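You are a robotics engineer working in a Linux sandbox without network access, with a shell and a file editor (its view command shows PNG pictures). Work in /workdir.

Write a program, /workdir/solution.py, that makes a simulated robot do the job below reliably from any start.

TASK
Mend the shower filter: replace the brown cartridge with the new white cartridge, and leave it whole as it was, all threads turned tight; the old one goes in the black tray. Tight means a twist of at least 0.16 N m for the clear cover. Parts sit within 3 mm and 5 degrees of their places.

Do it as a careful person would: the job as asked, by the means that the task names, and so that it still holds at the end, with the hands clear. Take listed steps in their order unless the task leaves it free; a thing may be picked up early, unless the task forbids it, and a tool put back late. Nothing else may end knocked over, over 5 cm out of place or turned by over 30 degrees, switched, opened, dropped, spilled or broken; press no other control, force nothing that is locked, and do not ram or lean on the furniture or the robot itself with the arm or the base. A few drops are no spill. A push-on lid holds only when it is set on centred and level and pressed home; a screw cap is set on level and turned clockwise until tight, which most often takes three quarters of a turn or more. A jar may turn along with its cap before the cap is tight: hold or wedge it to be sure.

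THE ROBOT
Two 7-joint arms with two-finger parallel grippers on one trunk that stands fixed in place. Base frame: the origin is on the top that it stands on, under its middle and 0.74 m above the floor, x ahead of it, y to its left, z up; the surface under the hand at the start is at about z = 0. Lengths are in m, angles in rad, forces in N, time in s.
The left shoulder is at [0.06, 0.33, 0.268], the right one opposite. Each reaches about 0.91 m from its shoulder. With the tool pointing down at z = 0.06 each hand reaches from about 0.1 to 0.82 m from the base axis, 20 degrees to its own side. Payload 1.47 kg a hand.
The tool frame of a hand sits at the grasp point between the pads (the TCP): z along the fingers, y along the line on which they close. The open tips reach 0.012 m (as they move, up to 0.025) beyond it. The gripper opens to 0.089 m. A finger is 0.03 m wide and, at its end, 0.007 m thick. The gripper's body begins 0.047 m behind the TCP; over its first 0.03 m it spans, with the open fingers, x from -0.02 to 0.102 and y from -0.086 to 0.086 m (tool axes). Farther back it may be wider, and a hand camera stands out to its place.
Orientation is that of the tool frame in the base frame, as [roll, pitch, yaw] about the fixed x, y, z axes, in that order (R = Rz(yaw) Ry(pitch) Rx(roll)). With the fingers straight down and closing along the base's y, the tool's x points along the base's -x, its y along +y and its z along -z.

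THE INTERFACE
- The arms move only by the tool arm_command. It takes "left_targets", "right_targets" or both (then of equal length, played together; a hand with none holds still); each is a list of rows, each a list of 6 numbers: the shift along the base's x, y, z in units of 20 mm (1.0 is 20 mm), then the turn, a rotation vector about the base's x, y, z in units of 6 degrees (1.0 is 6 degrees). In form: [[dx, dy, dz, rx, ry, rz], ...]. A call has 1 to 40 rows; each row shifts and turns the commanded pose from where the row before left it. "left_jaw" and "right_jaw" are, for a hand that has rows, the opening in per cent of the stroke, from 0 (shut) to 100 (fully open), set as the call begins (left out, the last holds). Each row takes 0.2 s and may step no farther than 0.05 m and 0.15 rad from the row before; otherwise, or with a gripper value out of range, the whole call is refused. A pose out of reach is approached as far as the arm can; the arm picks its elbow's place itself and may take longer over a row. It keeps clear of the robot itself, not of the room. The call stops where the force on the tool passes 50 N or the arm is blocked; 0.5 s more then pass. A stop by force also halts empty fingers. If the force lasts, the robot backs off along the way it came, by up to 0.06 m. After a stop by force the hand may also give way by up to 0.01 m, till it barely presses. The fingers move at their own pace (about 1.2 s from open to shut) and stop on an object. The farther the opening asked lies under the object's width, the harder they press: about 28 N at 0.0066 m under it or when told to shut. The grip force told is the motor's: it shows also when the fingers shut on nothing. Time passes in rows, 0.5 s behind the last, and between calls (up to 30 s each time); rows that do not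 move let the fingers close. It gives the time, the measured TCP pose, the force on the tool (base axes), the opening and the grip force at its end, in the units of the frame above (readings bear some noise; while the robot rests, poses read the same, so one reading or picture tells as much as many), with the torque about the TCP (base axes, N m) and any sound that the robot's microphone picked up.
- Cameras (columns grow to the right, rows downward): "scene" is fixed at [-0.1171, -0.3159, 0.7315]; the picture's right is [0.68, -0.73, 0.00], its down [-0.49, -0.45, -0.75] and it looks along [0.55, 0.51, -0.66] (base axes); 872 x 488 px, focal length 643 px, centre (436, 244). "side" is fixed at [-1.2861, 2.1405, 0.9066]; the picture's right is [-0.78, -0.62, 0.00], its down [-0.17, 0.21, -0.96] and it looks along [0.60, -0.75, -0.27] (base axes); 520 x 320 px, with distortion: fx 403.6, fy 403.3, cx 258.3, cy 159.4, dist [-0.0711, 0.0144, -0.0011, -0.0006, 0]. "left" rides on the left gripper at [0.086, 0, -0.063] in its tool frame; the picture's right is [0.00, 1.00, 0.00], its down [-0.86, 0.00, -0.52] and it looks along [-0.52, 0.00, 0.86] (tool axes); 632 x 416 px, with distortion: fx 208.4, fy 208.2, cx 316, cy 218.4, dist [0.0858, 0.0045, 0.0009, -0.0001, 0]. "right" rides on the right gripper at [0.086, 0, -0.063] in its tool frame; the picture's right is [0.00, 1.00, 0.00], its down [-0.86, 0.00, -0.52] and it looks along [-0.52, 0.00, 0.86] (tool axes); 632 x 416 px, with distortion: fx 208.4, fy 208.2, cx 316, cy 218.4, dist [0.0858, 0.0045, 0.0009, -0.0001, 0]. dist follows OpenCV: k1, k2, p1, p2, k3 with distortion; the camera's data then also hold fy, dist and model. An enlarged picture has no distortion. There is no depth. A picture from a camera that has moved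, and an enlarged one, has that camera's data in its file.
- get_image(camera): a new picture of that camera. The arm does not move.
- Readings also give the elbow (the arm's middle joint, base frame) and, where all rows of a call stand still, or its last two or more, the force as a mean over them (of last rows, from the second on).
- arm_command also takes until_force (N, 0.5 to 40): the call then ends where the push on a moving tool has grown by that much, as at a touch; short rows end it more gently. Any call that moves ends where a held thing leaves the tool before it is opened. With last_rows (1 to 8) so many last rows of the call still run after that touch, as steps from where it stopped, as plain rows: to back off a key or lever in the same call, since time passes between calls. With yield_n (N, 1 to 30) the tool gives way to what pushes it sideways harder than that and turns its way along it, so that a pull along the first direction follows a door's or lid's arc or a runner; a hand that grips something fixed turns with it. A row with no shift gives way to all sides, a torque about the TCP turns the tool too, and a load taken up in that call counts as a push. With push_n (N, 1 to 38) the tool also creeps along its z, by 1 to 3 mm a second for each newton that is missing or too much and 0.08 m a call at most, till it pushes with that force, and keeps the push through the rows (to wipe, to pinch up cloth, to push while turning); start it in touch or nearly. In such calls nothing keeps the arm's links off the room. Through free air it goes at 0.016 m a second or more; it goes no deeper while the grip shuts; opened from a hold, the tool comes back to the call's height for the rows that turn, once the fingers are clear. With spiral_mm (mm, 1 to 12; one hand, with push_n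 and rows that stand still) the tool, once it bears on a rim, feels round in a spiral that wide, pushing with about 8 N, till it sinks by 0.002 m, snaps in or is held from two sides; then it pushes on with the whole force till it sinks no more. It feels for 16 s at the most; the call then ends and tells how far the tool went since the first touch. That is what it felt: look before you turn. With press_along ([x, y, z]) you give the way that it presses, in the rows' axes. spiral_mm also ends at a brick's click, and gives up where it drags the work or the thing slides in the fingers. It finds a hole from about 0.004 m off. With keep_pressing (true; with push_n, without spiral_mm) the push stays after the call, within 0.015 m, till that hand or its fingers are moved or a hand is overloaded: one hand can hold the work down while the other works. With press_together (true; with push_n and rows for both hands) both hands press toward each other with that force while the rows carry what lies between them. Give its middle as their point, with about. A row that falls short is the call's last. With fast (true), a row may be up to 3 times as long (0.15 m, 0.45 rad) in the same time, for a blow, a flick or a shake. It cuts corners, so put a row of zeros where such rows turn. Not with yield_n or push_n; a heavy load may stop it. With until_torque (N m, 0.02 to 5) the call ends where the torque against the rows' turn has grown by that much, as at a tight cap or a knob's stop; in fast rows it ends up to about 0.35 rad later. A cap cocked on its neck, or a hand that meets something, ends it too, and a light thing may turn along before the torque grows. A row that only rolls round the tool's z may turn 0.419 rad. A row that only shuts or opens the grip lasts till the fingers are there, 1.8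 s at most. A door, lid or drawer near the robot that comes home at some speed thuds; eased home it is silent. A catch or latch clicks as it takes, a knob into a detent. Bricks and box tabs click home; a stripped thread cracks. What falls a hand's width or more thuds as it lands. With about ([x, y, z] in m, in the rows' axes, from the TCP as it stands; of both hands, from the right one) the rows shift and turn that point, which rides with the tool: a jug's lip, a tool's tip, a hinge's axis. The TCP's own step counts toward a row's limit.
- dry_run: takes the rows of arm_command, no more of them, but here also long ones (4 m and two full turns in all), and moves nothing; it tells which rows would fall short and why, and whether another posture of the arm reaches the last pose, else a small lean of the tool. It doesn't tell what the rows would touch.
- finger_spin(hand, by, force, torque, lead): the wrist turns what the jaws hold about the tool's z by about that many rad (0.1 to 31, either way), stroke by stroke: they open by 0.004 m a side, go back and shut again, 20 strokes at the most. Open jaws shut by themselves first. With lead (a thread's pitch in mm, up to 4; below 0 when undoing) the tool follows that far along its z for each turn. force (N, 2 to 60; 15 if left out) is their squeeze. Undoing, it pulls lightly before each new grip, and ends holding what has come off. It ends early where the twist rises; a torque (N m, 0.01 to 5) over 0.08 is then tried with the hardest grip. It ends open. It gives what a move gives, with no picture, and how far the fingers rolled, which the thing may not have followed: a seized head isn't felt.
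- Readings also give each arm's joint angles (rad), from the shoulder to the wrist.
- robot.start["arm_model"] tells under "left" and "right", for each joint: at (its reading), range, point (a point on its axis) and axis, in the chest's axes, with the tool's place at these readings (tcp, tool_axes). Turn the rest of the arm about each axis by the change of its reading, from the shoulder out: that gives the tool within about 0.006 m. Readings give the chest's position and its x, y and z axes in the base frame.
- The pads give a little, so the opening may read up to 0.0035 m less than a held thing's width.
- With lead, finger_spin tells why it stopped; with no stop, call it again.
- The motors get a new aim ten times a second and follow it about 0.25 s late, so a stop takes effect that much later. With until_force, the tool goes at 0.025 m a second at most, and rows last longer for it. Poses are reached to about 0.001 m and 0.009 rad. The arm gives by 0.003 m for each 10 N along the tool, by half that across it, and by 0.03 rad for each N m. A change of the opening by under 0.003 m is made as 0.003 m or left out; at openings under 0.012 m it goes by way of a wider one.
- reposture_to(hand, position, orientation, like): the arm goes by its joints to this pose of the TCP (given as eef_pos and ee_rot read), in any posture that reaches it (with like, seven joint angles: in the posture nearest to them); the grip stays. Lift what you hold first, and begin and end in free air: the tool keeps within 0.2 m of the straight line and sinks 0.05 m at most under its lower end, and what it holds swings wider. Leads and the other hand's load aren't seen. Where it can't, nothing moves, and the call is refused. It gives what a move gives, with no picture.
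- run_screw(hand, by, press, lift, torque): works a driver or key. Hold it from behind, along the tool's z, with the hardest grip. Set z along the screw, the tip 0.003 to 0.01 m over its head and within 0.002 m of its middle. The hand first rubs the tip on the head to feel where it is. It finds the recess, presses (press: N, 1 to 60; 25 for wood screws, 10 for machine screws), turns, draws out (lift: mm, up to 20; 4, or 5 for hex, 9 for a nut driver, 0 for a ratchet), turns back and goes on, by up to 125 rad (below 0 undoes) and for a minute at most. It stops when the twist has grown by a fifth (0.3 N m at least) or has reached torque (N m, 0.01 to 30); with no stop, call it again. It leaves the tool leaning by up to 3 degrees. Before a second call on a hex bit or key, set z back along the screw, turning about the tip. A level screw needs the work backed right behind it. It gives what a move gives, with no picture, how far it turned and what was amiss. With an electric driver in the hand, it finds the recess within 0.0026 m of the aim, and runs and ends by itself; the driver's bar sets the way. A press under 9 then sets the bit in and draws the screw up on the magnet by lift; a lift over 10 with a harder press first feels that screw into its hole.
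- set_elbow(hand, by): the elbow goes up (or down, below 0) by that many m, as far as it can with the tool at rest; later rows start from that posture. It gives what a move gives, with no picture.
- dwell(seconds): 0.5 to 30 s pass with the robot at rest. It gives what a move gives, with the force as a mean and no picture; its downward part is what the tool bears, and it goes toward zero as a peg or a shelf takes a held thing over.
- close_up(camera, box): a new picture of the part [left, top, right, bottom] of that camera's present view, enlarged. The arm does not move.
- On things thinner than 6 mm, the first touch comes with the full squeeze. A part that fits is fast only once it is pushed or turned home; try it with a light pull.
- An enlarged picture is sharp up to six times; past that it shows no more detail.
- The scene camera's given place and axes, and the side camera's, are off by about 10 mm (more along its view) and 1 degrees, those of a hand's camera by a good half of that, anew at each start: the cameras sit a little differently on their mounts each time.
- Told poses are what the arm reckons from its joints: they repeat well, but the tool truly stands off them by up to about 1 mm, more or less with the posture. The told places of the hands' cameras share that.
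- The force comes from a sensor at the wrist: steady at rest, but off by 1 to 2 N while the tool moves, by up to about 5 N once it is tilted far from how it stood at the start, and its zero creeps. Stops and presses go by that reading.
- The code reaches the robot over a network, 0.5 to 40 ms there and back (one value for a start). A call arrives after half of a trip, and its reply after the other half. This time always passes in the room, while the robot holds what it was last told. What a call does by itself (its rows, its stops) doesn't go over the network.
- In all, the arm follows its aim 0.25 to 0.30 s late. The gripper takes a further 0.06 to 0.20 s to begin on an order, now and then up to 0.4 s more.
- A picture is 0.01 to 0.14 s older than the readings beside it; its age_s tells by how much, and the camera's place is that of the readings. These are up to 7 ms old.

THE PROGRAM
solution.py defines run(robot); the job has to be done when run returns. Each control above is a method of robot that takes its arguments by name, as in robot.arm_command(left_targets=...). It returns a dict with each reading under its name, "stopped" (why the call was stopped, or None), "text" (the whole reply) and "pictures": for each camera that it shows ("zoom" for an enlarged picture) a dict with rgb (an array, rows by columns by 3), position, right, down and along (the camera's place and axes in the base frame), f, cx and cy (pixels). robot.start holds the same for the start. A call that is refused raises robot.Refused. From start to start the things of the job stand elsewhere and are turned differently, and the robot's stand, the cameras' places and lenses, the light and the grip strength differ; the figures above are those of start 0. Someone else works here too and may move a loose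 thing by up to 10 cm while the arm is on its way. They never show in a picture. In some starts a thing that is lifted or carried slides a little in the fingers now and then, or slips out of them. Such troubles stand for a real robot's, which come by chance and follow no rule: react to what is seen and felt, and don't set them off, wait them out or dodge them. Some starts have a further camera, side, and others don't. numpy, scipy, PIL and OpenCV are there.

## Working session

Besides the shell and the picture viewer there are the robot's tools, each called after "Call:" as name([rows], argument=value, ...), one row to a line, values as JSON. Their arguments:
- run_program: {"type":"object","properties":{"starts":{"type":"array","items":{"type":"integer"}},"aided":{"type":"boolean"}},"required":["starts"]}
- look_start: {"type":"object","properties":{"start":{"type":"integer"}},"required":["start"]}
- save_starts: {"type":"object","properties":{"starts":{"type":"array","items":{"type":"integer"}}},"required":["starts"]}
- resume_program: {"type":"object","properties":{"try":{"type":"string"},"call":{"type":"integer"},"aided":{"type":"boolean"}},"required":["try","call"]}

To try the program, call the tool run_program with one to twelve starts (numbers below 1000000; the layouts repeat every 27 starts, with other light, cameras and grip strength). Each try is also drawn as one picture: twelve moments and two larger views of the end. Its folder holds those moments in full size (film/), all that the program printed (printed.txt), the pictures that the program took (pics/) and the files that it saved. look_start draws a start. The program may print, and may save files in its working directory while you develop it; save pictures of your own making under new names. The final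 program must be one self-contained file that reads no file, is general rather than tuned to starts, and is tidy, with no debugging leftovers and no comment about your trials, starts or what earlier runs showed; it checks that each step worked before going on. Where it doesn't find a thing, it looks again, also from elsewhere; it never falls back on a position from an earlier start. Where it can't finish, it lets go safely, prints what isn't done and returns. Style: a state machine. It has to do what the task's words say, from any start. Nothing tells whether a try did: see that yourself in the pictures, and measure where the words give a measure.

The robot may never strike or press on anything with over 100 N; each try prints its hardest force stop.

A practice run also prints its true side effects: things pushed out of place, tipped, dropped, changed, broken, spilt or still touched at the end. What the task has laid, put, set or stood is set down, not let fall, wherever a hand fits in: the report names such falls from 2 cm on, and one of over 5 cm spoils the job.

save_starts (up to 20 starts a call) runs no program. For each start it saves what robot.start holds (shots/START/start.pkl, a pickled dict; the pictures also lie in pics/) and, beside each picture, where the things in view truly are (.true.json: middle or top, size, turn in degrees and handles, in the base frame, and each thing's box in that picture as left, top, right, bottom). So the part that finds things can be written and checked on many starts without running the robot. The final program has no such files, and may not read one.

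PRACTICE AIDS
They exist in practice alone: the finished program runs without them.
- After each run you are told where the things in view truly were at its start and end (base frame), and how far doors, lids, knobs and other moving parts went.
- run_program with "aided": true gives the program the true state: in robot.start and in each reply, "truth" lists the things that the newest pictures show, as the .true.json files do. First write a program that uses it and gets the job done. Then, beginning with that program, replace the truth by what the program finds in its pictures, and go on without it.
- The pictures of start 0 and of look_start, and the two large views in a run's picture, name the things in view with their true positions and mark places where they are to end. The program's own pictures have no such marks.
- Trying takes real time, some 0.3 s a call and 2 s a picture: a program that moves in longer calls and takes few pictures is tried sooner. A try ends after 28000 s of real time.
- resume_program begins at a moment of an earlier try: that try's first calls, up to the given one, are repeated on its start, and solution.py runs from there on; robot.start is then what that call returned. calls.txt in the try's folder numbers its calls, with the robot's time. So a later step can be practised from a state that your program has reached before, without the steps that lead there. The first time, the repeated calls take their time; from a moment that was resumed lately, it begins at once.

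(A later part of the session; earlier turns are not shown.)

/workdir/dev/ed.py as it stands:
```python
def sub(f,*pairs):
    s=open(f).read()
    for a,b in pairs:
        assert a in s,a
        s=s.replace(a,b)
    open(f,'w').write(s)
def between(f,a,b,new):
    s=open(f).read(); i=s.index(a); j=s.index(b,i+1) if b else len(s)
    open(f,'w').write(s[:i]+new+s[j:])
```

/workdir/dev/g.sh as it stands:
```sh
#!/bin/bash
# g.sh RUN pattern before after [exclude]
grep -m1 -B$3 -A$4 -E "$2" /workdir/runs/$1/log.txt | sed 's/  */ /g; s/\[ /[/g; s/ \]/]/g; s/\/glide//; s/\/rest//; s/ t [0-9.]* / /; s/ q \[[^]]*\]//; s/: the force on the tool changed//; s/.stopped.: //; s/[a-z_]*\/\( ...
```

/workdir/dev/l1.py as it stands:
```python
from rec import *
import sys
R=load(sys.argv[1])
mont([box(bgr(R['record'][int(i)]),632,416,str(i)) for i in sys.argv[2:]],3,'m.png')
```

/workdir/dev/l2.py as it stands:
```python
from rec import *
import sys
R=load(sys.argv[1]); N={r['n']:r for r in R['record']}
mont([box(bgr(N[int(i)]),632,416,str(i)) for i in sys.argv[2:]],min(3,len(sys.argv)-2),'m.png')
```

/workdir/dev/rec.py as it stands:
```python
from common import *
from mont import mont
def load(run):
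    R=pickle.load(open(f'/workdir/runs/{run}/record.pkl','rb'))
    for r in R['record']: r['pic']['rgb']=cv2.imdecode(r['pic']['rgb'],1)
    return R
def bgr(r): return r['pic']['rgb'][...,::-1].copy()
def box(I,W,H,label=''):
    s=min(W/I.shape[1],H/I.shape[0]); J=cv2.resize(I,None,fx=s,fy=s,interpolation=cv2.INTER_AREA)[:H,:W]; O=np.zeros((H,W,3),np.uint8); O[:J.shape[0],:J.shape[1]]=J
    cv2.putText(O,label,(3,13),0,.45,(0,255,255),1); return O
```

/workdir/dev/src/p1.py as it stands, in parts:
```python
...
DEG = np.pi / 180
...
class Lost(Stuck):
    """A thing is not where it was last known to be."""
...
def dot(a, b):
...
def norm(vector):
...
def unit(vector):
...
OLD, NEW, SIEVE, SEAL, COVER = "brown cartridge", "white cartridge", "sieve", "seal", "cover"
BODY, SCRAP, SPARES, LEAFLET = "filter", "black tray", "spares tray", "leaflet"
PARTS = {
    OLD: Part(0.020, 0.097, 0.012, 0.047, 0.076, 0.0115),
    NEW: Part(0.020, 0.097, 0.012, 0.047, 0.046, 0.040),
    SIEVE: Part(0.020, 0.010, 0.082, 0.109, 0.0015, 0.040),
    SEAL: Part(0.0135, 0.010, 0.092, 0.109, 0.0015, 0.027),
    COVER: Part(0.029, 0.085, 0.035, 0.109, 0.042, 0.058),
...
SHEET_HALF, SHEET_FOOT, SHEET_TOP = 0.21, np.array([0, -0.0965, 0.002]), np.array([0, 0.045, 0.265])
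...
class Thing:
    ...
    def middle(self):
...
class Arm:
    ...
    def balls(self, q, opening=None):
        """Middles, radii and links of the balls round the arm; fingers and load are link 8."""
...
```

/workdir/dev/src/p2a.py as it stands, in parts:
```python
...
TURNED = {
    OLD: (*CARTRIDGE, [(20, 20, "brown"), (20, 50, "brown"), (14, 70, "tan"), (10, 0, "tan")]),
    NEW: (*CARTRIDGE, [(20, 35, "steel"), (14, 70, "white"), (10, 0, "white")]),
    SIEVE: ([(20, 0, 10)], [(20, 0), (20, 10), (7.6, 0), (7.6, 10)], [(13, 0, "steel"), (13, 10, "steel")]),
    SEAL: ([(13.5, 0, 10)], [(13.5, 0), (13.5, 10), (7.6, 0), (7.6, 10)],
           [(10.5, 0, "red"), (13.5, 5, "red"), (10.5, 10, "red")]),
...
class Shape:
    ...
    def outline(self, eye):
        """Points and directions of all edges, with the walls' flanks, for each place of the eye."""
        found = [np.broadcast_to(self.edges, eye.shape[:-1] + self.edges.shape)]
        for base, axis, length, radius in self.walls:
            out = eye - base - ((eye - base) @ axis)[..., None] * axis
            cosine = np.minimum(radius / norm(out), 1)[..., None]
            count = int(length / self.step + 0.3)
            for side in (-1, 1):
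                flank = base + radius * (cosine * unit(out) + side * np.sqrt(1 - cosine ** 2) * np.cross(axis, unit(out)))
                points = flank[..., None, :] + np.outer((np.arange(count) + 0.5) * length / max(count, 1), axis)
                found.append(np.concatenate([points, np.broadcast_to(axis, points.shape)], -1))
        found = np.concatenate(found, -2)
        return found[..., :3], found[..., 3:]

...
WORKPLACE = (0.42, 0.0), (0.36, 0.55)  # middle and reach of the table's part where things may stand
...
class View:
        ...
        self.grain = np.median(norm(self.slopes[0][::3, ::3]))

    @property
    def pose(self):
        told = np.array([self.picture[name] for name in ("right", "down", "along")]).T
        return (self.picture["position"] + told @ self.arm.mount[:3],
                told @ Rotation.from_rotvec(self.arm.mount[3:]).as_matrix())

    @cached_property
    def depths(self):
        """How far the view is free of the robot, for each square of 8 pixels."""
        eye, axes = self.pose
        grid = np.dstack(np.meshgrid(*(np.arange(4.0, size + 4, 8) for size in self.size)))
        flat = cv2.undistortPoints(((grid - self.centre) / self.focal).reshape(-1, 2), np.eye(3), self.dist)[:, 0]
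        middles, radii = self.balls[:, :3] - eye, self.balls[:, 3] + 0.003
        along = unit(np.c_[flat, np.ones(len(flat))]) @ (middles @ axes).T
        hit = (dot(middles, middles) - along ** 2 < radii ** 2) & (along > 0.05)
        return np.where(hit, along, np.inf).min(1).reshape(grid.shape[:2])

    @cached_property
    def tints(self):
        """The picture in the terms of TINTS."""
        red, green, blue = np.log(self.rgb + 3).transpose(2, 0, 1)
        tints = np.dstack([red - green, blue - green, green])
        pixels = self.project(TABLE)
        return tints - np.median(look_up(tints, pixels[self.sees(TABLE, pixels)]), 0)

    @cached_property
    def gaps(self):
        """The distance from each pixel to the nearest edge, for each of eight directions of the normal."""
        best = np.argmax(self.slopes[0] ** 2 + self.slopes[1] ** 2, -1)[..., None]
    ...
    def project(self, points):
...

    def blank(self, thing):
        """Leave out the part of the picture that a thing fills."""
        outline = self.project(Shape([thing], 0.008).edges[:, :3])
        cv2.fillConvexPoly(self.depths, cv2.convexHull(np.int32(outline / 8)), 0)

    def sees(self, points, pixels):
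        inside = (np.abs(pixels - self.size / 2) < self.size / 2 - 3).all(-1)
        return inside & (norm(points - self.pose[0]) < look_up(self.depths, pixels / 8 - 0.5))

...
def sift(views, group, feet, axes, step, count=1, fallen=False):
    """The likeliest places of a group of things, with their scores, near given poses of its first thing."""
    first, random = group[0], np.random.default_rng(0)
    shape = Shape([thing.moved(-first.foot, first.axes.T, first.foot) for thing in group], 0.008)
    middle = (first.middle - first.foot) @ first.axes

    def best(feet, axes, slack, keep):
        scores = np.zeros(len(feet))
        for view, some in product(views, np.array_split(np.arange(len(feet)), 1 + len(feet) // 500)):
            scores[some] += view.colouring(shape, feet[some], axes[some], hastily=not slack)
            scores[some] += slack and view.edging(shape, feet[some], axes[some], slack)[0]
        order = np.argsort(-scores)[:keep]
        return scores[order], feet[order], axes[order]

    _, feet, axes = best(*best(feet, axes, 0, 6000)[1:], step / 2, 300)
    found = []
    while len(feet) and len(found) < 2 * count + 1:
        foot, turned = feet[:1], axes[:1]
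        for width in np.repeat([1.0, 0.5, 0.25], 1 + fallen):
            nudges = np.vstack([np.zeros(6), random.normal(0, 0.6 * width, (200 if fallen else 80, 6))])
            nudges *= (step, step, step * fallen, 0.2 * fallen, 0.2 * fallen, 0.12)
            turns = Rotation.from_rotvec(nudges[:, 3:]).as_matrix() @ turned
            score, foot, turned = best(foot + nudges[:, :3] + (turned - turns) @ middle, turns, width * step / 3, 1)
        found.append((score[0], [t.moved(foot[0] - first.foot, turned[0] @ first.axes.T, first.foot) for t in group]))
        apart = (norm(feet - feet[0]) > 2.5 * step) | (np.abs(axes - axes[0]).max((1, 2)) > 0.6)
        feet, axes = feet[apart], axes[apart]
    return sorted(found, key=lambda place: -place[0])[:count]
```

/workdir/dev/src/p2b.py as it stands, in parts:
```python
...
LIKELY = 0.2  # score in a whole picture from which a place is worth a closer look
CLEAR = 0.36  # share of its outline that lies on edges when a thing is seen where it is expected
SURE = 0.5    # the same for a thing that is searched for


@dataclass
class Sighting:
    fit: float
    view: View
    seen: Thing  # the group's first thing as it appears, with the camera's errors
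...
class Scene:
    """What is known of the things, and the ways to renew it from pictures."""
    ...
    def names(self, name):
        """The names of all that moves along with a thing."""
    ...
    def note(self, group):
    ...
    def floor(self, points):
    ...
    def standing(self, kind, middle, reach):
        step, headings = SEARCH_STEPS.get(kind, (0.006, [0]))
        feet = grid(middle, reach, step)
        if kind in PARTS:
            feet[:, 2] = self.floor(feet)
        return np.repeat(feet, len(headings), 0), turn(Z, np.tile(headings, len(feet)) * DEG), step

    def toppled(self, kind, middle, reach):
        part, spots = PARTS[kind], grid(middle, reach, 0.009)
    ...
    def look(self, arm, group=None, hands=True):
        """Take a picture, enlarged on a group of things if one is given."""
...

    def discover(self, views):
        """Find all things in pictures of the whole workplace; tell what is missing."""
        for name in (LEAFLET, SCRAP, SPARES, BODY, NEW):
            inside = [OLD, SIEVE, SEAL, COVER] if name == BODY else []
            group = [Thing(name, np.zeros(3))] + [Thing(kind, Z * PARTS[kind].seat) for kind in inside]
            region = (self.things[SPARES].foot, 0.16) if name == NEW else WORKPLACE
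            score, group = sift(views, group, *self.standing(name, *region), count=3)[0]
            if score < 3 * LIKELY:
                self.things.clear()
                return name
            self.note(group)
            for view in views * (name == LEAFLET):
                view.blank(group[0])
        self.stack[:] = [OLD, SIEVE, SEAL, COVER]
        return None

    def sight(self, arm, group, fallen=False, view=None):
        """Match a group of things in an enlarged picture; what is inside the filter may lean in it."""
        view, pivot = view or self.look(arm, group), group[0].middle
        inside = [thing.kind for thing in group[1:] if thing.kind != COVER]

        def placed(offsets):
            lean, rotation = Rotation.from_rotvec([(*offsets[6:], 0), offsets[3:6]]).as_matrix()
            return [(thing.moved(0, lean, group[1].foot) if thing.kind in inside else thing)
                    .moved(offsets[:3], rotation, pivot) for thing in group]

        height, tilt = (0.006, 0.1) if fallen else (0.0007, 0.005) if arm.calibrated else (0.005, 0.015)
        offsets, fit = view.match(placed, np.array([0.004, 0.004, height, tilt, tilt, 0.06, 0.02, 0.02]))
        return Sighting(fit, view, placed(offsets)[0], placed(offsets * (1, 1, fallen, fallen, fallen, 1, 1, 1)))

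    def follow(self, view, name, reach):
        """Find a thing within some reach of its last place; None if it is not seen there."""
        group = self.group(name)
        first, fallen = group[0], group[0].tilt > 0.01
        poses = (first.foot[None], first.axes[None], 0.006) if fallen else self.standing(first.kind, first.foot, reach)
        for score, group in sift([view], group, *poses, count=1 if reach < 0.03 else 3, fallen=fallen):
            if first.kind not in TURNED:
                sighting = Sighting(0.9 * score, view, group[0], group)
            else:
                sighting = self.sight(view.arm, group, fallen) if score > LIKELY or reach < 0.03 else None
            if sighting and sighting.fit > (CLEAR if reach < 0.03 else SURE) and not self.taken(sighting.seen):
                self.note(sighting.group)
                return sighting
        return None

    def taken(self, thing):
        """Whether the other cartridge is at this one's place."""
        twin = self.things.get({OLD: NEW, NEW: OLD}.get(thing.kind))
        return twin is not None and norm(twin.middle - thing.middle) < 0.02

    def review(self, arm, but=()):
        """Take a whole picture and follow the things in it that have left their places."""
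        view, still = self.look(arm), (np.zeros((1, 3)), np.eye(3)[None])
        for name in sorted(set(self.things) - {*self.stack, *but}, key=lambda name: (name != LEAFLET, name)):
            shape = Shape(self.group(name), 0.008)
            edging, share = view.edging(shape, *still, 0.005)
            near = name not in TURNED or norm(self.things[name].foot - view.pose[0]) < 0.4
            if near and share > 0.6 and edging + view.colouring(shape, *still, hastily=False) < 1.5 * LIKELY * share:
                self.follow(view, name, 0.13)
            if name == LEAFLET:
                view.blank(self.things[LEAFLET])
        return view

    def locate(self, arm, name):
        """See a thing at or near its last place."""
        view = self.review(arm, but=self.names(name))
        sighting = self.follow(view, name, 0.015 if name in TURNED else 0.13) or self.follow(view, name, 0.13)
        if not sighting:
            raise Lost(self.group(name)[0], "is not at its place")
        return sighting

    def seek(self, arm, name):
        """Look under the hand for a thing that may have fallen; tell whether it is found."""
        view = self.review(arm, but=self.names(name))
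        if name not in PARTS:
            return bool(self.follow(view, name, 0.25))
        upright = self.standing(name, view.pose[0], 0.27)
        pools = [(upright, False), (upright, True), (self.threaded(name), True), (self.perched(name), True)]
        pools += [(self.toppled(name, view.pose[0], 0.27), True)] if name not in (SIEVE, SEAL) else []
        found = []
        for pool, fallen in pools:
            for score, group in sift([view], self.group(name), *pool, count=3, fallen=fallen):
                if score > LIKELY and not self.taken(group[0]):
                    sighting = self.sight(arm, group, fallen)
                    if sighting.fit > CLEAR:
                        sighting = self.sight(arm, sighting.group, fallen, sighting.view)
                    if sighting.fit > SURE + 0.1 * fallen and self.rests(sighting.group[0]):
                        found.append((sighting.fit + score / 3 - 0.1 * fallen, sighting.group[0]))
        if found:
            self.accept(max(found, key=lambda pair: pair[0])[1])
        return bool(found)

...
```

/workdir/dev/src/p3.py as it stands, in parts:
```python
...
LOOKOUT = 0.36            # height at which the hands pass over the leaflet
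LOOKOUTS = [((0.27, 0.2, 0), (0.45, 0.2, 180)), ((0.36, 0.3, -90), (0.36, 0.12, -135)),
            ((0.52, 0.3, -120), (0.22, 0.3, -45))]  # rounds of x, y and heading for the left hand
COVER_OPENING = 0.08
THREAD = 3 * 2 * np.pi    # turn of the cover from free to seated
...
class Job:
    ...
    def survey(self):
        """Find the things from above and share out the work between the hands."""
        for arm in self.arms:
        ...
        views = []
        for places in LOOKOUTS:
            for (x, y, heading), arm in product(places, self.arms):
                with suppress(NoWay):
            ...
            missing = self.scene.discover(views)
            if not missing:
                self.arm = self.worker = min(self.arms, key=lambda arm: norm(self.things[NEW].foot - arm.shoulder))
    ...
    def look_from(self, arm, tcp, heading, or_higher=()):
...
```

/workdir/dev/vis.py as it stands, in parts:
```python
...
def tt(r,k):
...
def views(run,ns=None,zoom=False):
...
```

View /workdir/dev/m.png

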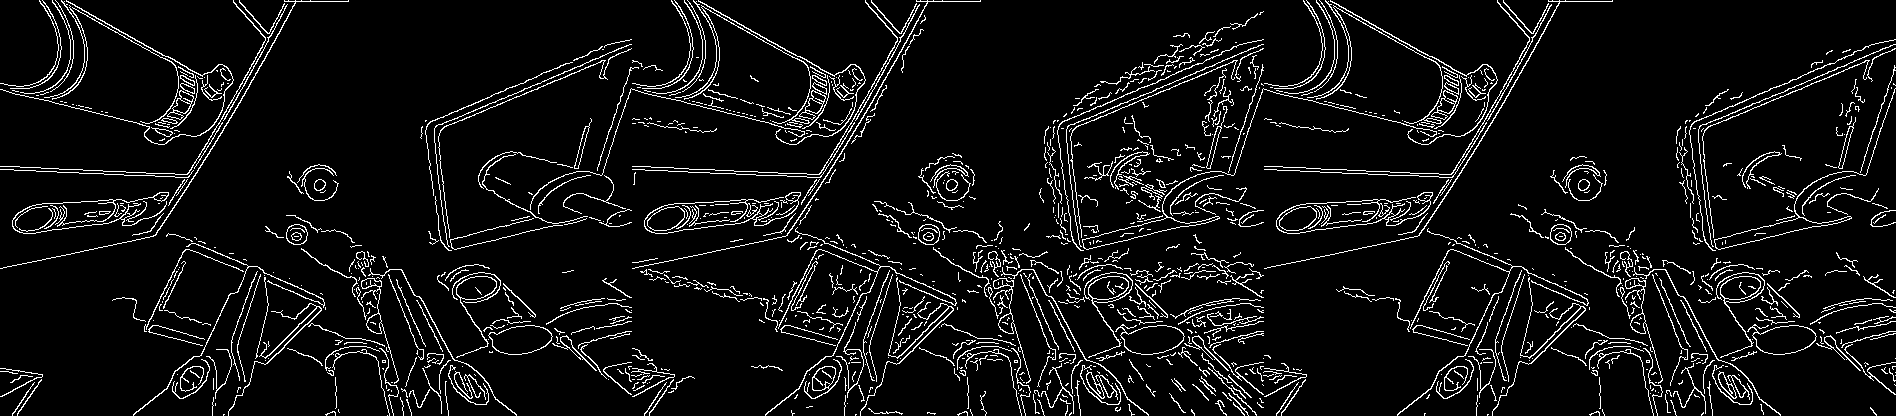

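```bash
cd /workdir/dev; cat > t4.py <<'E'
from vis import *
for r,a,v in views('022_start15',[303]):
    p=tt(r,SIEVE).middle[None]; print(v.sees(p,v.project(p))); v.blank(Thing(LEAFLET,*r['things'][LEAFLET])); print(v.sees(p,v.project(p)), np.isfinite(v.depths).mean())
E
python3 t4.py; python3 - <<'E'
from ed import *
between('src/p2a.py','''    @cached_property
    def depths''','''    @cached_property
    def tints''','''    @cached_property
    def rays(self):
        """The line of sight for each square of 8 pixels."""
        pixels = np.dstack(np.meshgrid(*(np.arange(4.0, size + 4, 8) for size in self.size)))
        flat = cv2.undistortPoints(((pixels - self.centre) / self.focal).reshape(-1, 2), np.eye(3), self.dist)
        return unit(np.insert(flat.reshape(pixels.shape), 2, 1.0, -1)) @ self.pose[1].T

    @cached_property
    def depths(self):
        """How far each line of sight is free of the robot."""
        middles, radii = self.balls[:, :3] - self.pose[0], self.balls[:, 3] + 0.003
        along = self.rays @ middles.T
        return np.where((dot(middles, middles) - along ** 2 < radii ** 2) & (along > 0.05), along, np.inf).min(-1)

''')
between('src/p2a.py','''    def blank(''','''    def sees(''','''    def blank(self, leaflet):
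        """End the lines of sight at the leaflet, whose print shows things that are not there."""
        slope = SHEET_TOP - SHEET_FOOT
        to_sheet = leaflet.axes @ np.linalg.inv([X * SHEET_HALF, slope / 2, np.cross(X, slope)])
        eye = (self.pose[0] - leaflet.foot - leaflet.axes @ (SHEET_FOOT + slope / 2)) @ to_sheet
        rays = self.rays @ to_sheet
        depths = -eye[2] / rays[..., 2]
        hit = (depths > 0) & (np.abs(eye + rays * depths[..., None]).max(-1) < 1)
        self.depths[hit] = np.minimum(self.depths, depths + 0.005)[hit]

''')
sub('src/p2a.py',("cosine = np.minimum(radius / norm(out), 1)[..., None]","cosine = radius / np.maximum(norm(out), radius)[..., None]"))
E
python3 t4.py; cat > v7.py <<'E'
from vis import *
for run in sys.argv[1:]:
    V=[]; 
    for r,a,v in views(run):
        if 'look_from' in r['who'] or r['things']: break
        a.mount=np.zeros(6); V.append(v); last=r
    S=Scene([]); sc=[]; s0=sift
    def s1(*a,**k): x=s0(*a,**k); f=[y[0] for y in x if norm(y[1][0].foot-x[0][1][0].foot)>.03]; sc.append('%.1f/%.1f'%(x[0][0],f[0] if f else 0)); return x
    sift=s1; m=S.discover(V); sift=s0
    print(run,len(V),m,*sc,'err',[int(1000*norm((t.foot-tt(last,k).foot)[:2])) for k,t in S.things.items() if k not in S.stack])
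E
python3 v7.py 021_start{6,7,8,9,11,14} 022_start{15,16,17} 020_start{10,101}
```

```text
[ True]
[False] 0.633398247322298
[ True]
[ True] 0.3296007789678676
021_start6 4 None err [4, 9, 2, 4, 6]
021_start7 4 None err [3, 6, 10, 4, 6]
021_start8 4 None err [3, 3, 4, 6, 3]
021_start9 4 None err [0, 2, 6, 7, 8]
021_start11 4 None err [3, 1, 4, 0, 2]
021_start14 4 None err [4, 2, 2, 10, 9]
022_start15 4 None err [4, 4, 13, 4, 153]
022_start16 4 None err [2, 2, 2, 3, 3]
022_start17 8 None err [5, 9, 5, 254, 13]
020_start10 4 None err [3, 8, 5, 3, 6]
020_start101 4 filter err []
```

```bash
cd /workdir/dev; sed -i 's/^from vis import \*/from vis import *\nimport vis/; s/    sift=s1; m=S.discover(V); sift=s0/    vis.sift=s1; m=S.discover(V[:4]); vis.sift=s0/' v7.py; python3 v7.py 021_start{6,7} 022_start{15,17} 020_start101 > f1.txt &
sleep 3; sed -i 's/self.depths\[hit\] = np.minimum(self.depths, depths + 0.005)\[hit\]/self.depths[hit] = 0/' src/p2a.py;  python3 v7.py 021_start{6,7} 022_start{15,17} 020_start101; wait; cat f1.txt; grep -m12 -E "V (sift|disc)" ../runs/022_start17/log.txt; python3 l1.py 022_start17 0 1 2 3 4 5
```

```text
021_start6 4 None 1.9/1.3 4.3/0.0 3.6/0.0 1.3/0.5 1.6/0.0 err [4, 9, 2, 4, 6]
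021_start7 4 None 1.9/1.2 3.7/0.0 2.6/0.0 0.9/0.4 0.8/0.4 err [3, 6, 10, 4, 6]
022_start15 4 None 2.3/1.5 3.6/0.0 2.6/0.0 0.9/0.2 0.7/0.7 err [4, 4, 13, 4, 153]
022_start17 8 filter 1.8/1.2 4.3/0.0 3.5/0.0 0.6/0.0 err []
020_start101 4 filter 1.4/1.0 3.7/0.0 3.3/0.0 0.4/0.3 err []
021_start6 4 None 1.9/1.3 4.3/0.0 3.6/0.0 1.3/0.5 1.6/0.0 err [4, 9, 2, 4, 6]
021_start7 4 None 1.9/1.2 3.7/0.0 2.6/0.0 0.9/0.4 0.8/0.6 err [3, 6, 10, 4, 6]
022_start15 4 None 2.3/1.5 3.6/0.0 2.6/0.0 0.9/0.2 0.7/0.7 err [4, 4, 13, 4, 153]
022_start17 8 filter 1.8/1.2 4.3/0.0 3.5/0.0 0.6/0.4 err []
020_start101 4 filter 1.4/1.0 3.7/0.0 3.3/0.0 0.4/0.3 err []
      V sift 78300 1.78 1.15 1.05 leafl e[-4.3  4.3] yaw 0
      V sift 64386 4.32 3.65 3.40 black e[-6.9  1.1] yaw -1
      V sift 36630 3.53 3.29 3.27 spare e[-4.4  3.3] yaw 1
      V sift 194052 0.56 0.54 0.45 filte e[-204.9  149.9] yaw 49
      V discover filter
      V sift 78300 2.15 1.40 1.32 leafl e[-8.4 -1.9] yaw 1
      V sift 64386 8.56 7.99 7.36 black e[-9.   0.9] yaw -1
      V sift 36630 7.23 5.90 5.89 spare e[-8.2  2. ] yaw -0
      V sift 194052 0.87 0.84 0.78 filte e[-207.2  148.2] yaw 46
      V sift 2809 1.14 0.99 0.06 white e[-12.1   2.5  -0.5] tilt 0/0
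      V discover None leafl e[-8.4 -1.9] yaw 1 black e[-9.   0.9] yaw -1 spare e[-8.2  2. ] yaw -0 filte e[-207.2  148.2] yaw 46 white e[-12.1   2.5  -0.5] tilt 0/0
```

View /workdir/dev/m.png

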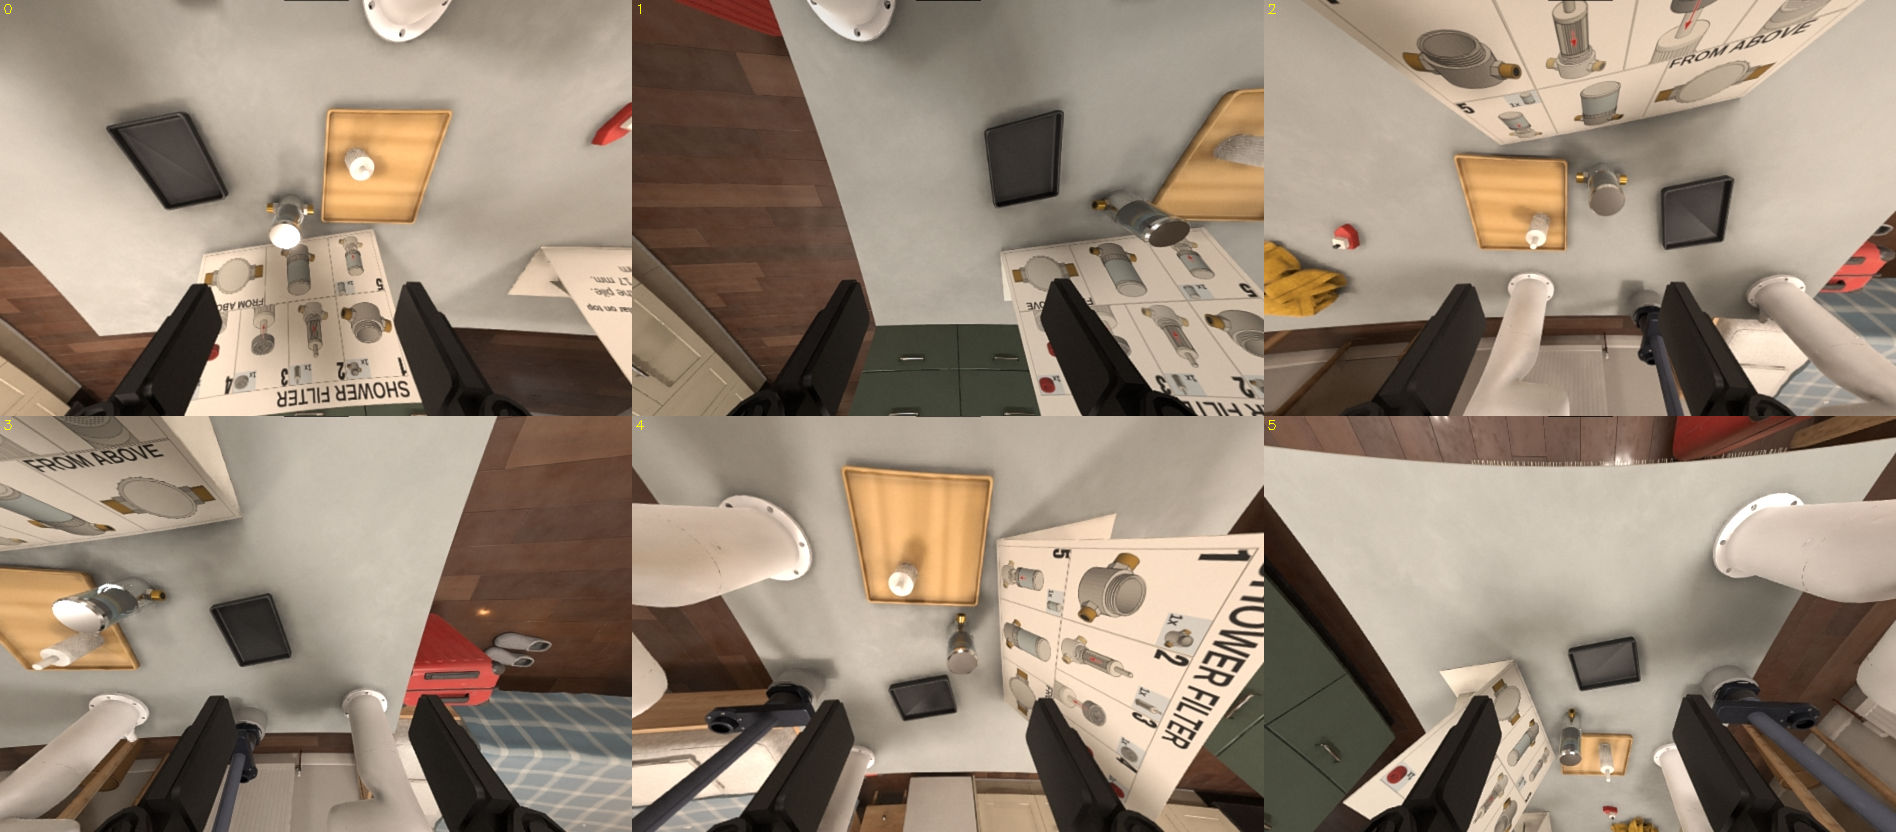

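```bash
cd /workdir/dev; python3 - <<'E'
from ed import *
sub('src/p2a.py',("self.depths[hit] = 0","self.depths[hit] = np.minimum(self.depths, depths + 0.005)[hit]"))
between('src/p2b.py','    def discover(','    def sight(','''    def discover(self, views):
        """Find the things in pictures of the whole workplace; tell what is still missing."""
        for name in (LEAFLET, SCRAP, SPARES):
            if name not in self.things:
                score, group = sift(views, [Thing(name, np.zeros(3))], *self.standing(name, *WORKPLACE), count=3)[0]
                if score < LIKELY * len(views):
                    return name
                self.note(group)
        for name, view in product((BODY, NEW), self.whole.values()):
            view.blank(self.things[LEAFLET])
            inside = [OLD, SIEVE, SEAL, COVER] if name == BODY else []
            group = [Thing(name, np.zeros(3))] + [Thing(kind, Z * PARTS[kind].seat) for kind in inside]
            if name not in self.things and self.find(view, group, *(WORKPLACE if inside else (self.things[SPARES].foot, 0.2))):
                self.stack += inside
        return next((name for name in (BODY, NEW) if name not in self.things), None)

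''')
between('src/p2b.py','    def follow(','    def taken(','''    def find(self, view, group, middle, reach=ASTRAY):
        """Find a standing group within some reach of a point; None if it is not seen there."""
        kind = group[0].kind
        for score, found in sift([view], group, *self.standing(kind, middle, reach), count=4):
            if score > LIKELY and not self.taken(found[0]):
                sighting = self.sight(view.arm, found) if kind in TURNED else Sighting(0.9 * score, view, found[0], found)
                if sighting.fit > SURE:
                    self.note(sighting.group)
                    return sighting
        return None

''')
between('src/p2b.py','    def locate(','        upright = self.standing','''    def locate(self, arm, name):
        """See a thing at or near its last place."""
        view, group = self.review(arm, but=self.names(name)), self.group(name)
        sighting = self.sight(arm, group, fallen=group[0].tilt > 0.01) if name in TURNED else None
        if not sighting or sighting.fit < SURE:
            sighting = self.find(view, group, group[0].foot) or sighting
        if not sighting or sighting.fit < CLEAR:
            raise Lost(group[0], "is not at its place")
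        self.note(sighting.group)
        return sighting

    def seek(self, arm, name):
        """Look under the hand for a thing that may have fallen; tell whether it is found."""
        view = self.review(arm, but=self.names(name))
        if name not in PARTS:
            return bool(self.find(view, self.group(name), view.pose[0], 0.27))
''')
sub('src/p2b.py',("self.follow(view, name, 0.13)","self.find(view, self.group(name), self.things[name].foot)"),
("SURE = 0.5 ","SURE = 0.5 "),("\n\n@dataclass\nclass Sighting","ASTRAY = 0.13  # how far round its last place a thing is looked for first\n\n\n@dataclass\nclass Sighting"))
between('src/p3.py','        for places in LOOKOUTS:','            if not missing:','''        for x, y, heading in LOOKOUTS:
            for arm in self.arms:
                with suppress(NoWay):
                    self.look_from(arm, np.array([x, y * arm.outward, LOOKOUT]), heading * DEG * arm.outward)
                views.append(self.scene.look(arm))
            missing = self.scene.discover(views) if len(views) > 2 else BODY
''')
between('src/p3.py','LOOKOUTS = ','COVER_OPENING =','''LOOKOUTS = [(0.27, 0.2, 0), (0.45, 0.2, 180), (0.36, 0.3, -90), (0.36, 0.12, -135),
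            (0.52, 0.3, -120), (0.22, 0.3, -45)]  # x, y and heading of the left hand
''')
E
cat > v7.py <<'E'
from vis import *
import vis
for run in sys.argv[1:]:
    V=[]; 
    for r,a,v in views(run):
        if r['things']: break
        a.mount=np.zeros(6); V.append(v); last=r
    for v in V: v.arm.mount=np.zeros(6)
    S=Scene([]); sc=[]; s0=sift; S.whole={0:V[2],1:V[3]}
    def s1(*a,**k):
        x=s0(*a,**k); n=x[0][1][0].kind; ok=[norm((y[1][0].foot-tt(last,n).foot)[:2])<.022 for y in x]
        sc.append(n[:3]+' '+' '.join('%.1f%s'%(y[0],'*'*bool(o)) for y,o in list(zip(x,ok))[:4 if n in TURNED else 1])); return x
    S.sight=lambda a,g:Sighting(0,0,0,0)
    vis.sift=s1; m=S.discover(V[:4]); vis.sift=s0
    print(run[4:],*sc)
E
python3 v7.py 021_start{6,7,8,9,11,14} > f1.txt & python3 v7.py 022_start{15,16,17} 020_start{3,5,10,101}; wait; cat f1.txt
```

```text
start15 lea 2.3* bla 3.6* spa 2.6* fil 0.5* 0.4* 0.4 0.3 fil 0.5* 0.2 0.2 0.2 whi 0.7* 0.5 0.4 0.4 whi 0.4 0.4 0.4 0.4
start16 lea 2.2* bla 4.4* spa 4.1* fil 0.5* 0.4* 0.3 0.3 fil 0.6* 0.3* 0.2 0.2 whi 0.8* 0.7* 0.4 0.4 whi 0.9* 0.4* 0.4 0.3
start17 lea 1.8* bla 4.3* spa 3.4* fil 0.7* 0.3 0.3 0.3 fil 0.5* 0.3 0.3 0.3 whi 0.6* 0.6* 0.2 0.2 whi 0.9* 0.7* 0.5 0.4
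start3 lea 2.4* bla 4.8* spa 3.8* fil 0.6* 0.4* 0.3 0.3 fil 0.5* 0.4* 0.3 0.3 whi 0.9* 0.3 0.3 0.2 whi 0.8* 0.8* 0.4 0.3
start5 lea 1.9* bla 4.0* spa 4.1* fil 0.4 0.4 0.4 0.3 fil 0.5* 0.4* 0.3 0.3 whi 0.8* 0.7* 0.3 0.2 whi 0.9* 0.8* 0.5* 0.3
start10 lea 3.1* bla 3.6* spa 4.5* fil 0.6* 0.3 0.2 0.2 fil 0.6* 0.5* 0.3 0.3 whi 0.8* 0.6* 0.5* 0.1 whi 1.1* 0.8* 0.4 0.3
start101 lea 1.4* bla 3.7* spa 3.3* fil 0.6* 0.3 0.3 0.3 fil 0.2 0.2 0.2 0.2 whi 0.9* 0.3 0.3 0.2 whi 0.8* 0.5 0.5* 0.3
start6 lea 1.9* bla 4.3* spa 3.6* fil 0.7* 0.5* 0.5* 0.3 fil 0.5* 0.2 0.2 0.2 whi 0.9* 0.4 0.4 0.3 whi 0.9* 0.7* 0.7* 0.3
start7 lea 1.9* bla 3.7* spa 2.6* fil 0.6* 0.3 0.3 0.3 fil 0.4* 0.2 0.2 0.2 whi 0.7* 0.6 0.3 0.3 whi 0.7* 0.4 0.3 0.3
start8 lea 1.7* bla 4.2* spa 3.1* fil 0.3 0.3 0.3 0.3 fil 0.6* 0.3* 0.3 0.3 whi 0.9* 0.2 0.2 0.2 whi 0.7* 0.5* 0.4* 0.3
start9 lea 1.5* bla 3.9* spa 3.1* fil 0.3 0.3 0.3 0.3 fil 0.6* 0.6* 0.4* 0.4* whi 0.9* 0.8* 0.3 0.3 whi 0.7* 0.6* 0.6* 0.4
start11 lea 2.3* bla 3.8* spa 3.1* fil 0.6* 0.4* 0.3 0.3 fil 0.5* 0.2 0.2 0.2 whi 0.8* 0.7* 0.3 0.3 whi 0.5* 0.4 0.4* 0.3
start14 lea 1.6* bla 3.9* spa 3.7* fil 0.4 0.4 0.4 0.4 fil 0.7* 0.6* 0.4* 0.3* whi 0.8* 0.4 0.4 0.4 whi 0.8* 0.5* 0.4 0.4
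```

```bash
cd /workdir/dev; python3 - <<'E'
from ed import *
sub('src/p2b.py',("""            feet[:, 2] = self.floor(feet)
""","""            feet[:, 2] = self.floor(feet)
        elif kind == BODY:
            feet = feet[self.floor(feet) == 0]
"""))
sub('src/p2a.py',("0, 6000)","0, 12000)"))
E
python3 v7.py 021_start{8,9,14} > f1.txt & time python3 v7.py 022_start15 020_start{5,101}; wait; cat f1.txt; ./g.sh 022_start16 "brown cartridge slipped" 0 90 "close_up|get_image|sift|fit 0.[0-4]" | head -48
```

```text
start15 lea 2.3* bla 3.6* spa 2.6* fil 0.5* 0.5* 0.4 0.3 fil 0.5* 0.2* 0.2 0.2 whi 0.7* 0.5 0.4 0.4 whi 0.4 0.4 0.4 0.4
start5 lea 1.9* bla 4.0* spa 4.1* fil 0.4 0.4 0.4 0.4 fil 0.5* 0.4* 0.3 0.3 whi 0.8* 0.7* 0.3 0.2 whi 0.9* 0.8* 0.5* 0.3
start101 lea 1.4* bla 3.7* spa 3.3* fil 0.6* 0.3 0.3 0.3 fil 0.2* 0.2 0.2 0.2 whi 0.9* 0.3 0.3 0.2 whi 0.8* 0.5 0.5* 0.3
start8 lea 1.7* bla 4.2* spa 3.1* fil 0.5* 0.3 0.3 0.3 fil 0.6* 0.4* 0.4* 0.3 whi 0.9* 0.2 0.2 0.2 whi 0.7* 0.5* 0.4* 0.3
start9 lea 1.5* bla 3.9* spa 3.1* fil 0.3 0.3 0.3 0.3 fil 0.6* 0.6* 0.4 0.4* whi 0.9* 0.8* 0.3 0.3 whi 0.7* 0.6* 0.6* 0.4
start14 lea 1.6* bla 3.9* spa 3.7* fil 0.4 0.4 0.4* 0.4 fil 0.7* 0.6* 0.4* 0.4* whi 0.8* 0.4 0.4 0.4 whi 0.8* 0.5* 0.4 0.4
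discard: the brown cartridge slipped from the fingers
STATE recover brown cartridge left cpu 35
 #172 back_off/jaw l [0.318 -0.0576 0.2517] F [-0.7 -0.1 -0.1] Mz 0.0 w 0.018 0.0 
STATE search brown cartridge left cpu 35
 #173 search/travel/swing l [0.317 -0.0553 0.2895] F [-0.2 -0.3 0.1] Mz 0.0 w 0.018 0.2 
 T brown cartridge [0.336, 0.072, 0.02] -126.0 90
 T black tray [0.335, -0.081, 0.011] -78.0 0
 V sight fit 0.70 brown e[-114.7 26.7 5.] tilt 143/90 
 V sight fit 0.69 brown e[-114.9 27.1 4.3] tilt 143/90 
 V sight fit 0.68 brown e[-108.3 15.6 22.3] tilt 143/90 
 V sight fit 0.68 brown e[-108.6 15.2 22.4] tilt 143/90 
 V sight fit 0.56 brown e[-119.6 20.8 10.8] tilt 141/90 
 V sight fit 0.64 brown e[-123.1 20.5 8.5] tilt 142/90 
 V sight fit 0.75 brown e[-1. 0.2 0.4] tilt 91/90 
 V sight fit 0.75 brown e[-1. 0.2 0.4] tilt 91/90 
 V sight fit 0.75 brown e[-0.9 0.1 0.5] tilt 91/90 
 V sight fit 0.74 brown e[-0.9 0.1 0.5] tilt 91/90 
 V sight fit 0.54 brown e[20.2 -14.7 -0.8] tilt 91/90 
 V sight fit 0.55 brown e[20.2 -14.7 -0.8] tilt 91/90 
STATE pick brown cartridge left cpu 41
 #187 pick/travel/swing l [0.3374 0.0694 0.1734] F [-0.7 -0.2 -0.2] Mz -0.02 w 0.018 0.0 
 #188 spread/jaw l [0.3373 0.0708 0.1742] F [-0.7 -0.1 -0.2] Mz -0.02 w 0.0616 0.2 
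 V sight fit 0.75 brown e[-0.3 0.1 0.4] tilt 91/90 
 #191 grasp/feel l [0.3374 0.0704 0.0367] F [-0.7 -0.1 -0.3] Mz -0.02 w 0.0616 0.1 
 #192 grip/jaw l [0.3375 0.0706 0.037] F [-0.9 0.2 0.7] Mz -0.02 w 0.0396 25.3 
 #193 lift/rise l [0.3368 0.0709 0.1873] F [-0.6 -0.5 -0.9] Mz -0.02 w 0.0396 25.0 
STATE discard brown cartridge left cpu 41
 #194 discard/travel/swing l [0.3177 -0.0562 0.1867] F [-0.7 -0.1 -0.9] Mz -0.02 w 0.0396 25.2 
 T brown cartridge [0.316, -0.054, 0.17] -150.0 90
 V inspect fit 0.7 0.7 brown e[0.6 -0.4 -0.3] tilt 90/90 load [0.0488 -0.0002 0.0083] [-0.9833 0.0031 0.1821]
 #197 set_down/settle l [0.3322 -0.0827 0.1875] F [-1. 0. -0.8] Mz -0.03 w 0.0396 25.3 
 #198 set_down/feel l [0.3321 -0.0823 0.0542] F [-0.6 -0.3 -1.] Mz -0.02 w 0.0396 25.2 
 #199 set_down/feel l [0.3326 -0.0819 0.0421] F [-0.8 -0.1 0.3] Mz -0.02 w 0.0396 25.1 {'row 9 ( '}
 #200 set_down/feel l [0.3321 -0.0814 0.0422] F [-0.7 0.5 -0.4] Mz -0.02 w 0.0396 25.9 {'row 3 ( '}
 #201 release/jaw l [0.3321 -0.0814 0.0421] F [-0.6 0.2 -0.2] Mz -0.02 w 0.0536 0.0 
 #202 release/rise l [0.3316 -0.0814 0.1754] F [-0.9 0. -0.6] Mz -0.02 w 0.0536 0.1 
 #203 view_from_above/travel/swing l [0.331 -0.0796 0.1752] F [-1. 0. -0.3] Mz 0.01 w 0.0536 0.0 
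 T brown cartridge [0.331, -0.08, 0.025] -150.0 90
 V sight fit 0.77 brown e[-0.5 1.5 -1.3] tilt 89/90 
STATE pick white cartridge left cpu 42
 #206 pick/travel/swing l [0.2825 0.2862 0.1745] F [-0.6 -0.2 -0.4] Mz -0.01 w 0.0536 0.1 
 #207 spread/jaw l [0.2827 0.2857 0.174] F [-0.6 -0.2 -0.5] Mz -0.01 w 0.0616 0.0 
 V sight fit 0.85 white e[-0.5 -0. -0.5] tilt 0/0 
 #213 grasp/feel l [0.2822 0.2855 0.077] F [-0.8 -0.1 -0.4] Mz -0.02 w 0.0616 0.1 
 #214 grip/jaw l [0.2822 0.2855 0.0771] F [-0.8 0.2 -0.3] Mz -0.01 w 0.04 25.0 
 #215 lift/rise l [0.2824 0.2852 0.2219] F [-0.5 -0.2 -1.5] Mz 0.0 w 0.04 25.6 
STATE fit white cartridge left cpu 43
real	0m55.573s
user	1m47.317s
sys	0m0.479s
```

```bash
cd /workdir/dev; ./g.sh 022_start16 "brown cartridge slipped" 0 40 "get_image|fit 0.[0-4]" | grep -E "sift|#1[78]|fit" | tr '\n' ' ' | sed 's/search\/sight\/look close_up//g' | cut -c1-900; python3 l2.py 022_start16 174 181 182
```

```text
 #172 back_off/jaw l [0.318 -0.0576 0.2517] F [-0.7 -0.1 -0.1] Mz 0.0 w 0.018 0.0   #173 search/travel/swing l [0.317 -0.0553 0.2895] F [-0.2 -0.3 0.1] Mz 0.0 w 0.018 0.2   V sift 8281 0.41 0.31 0.31 brown e[10.5 -3. 28.5] tilt 0/90  #175   #176   #177   V sift 8281 0.71 0.55 0.52 brown e[25.7 -30.9 25.8] tilt 28/90  #178   #179   #180   V sift 13 0.11 0.07 0.07 brown e[-130.8 41.4 37.1] tilt 22/90  V sift 100000 0.67 0.63 0.62 brown e[-114. 26.8 3.6] tilt 144/90  #181   V sight fit 0.70 brown e[-114.7 26.7 5.] tilt 143/90   V sight fit 0.69 brown e[-114.9 27.1 4.3] tilt 143/90   #182   V sight fit 0.68 brown e[-108.3 15.6 22.3] tilt 143/90   V sight fit 0.68 brown e[-108.6 15.2 22.4] tilt 143/90   #183   V sight fit 0.56 brown e[-119.6 20.8 10.8] tilt 141/90   V sight fit 0.64 brown e[-123.1 20.5 8.5] tilt 142/90   V sift 93025 1.03 0.92 0.88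 brown e[-0.5 0.4 0.2] tilt 95/90  #184   V s
```

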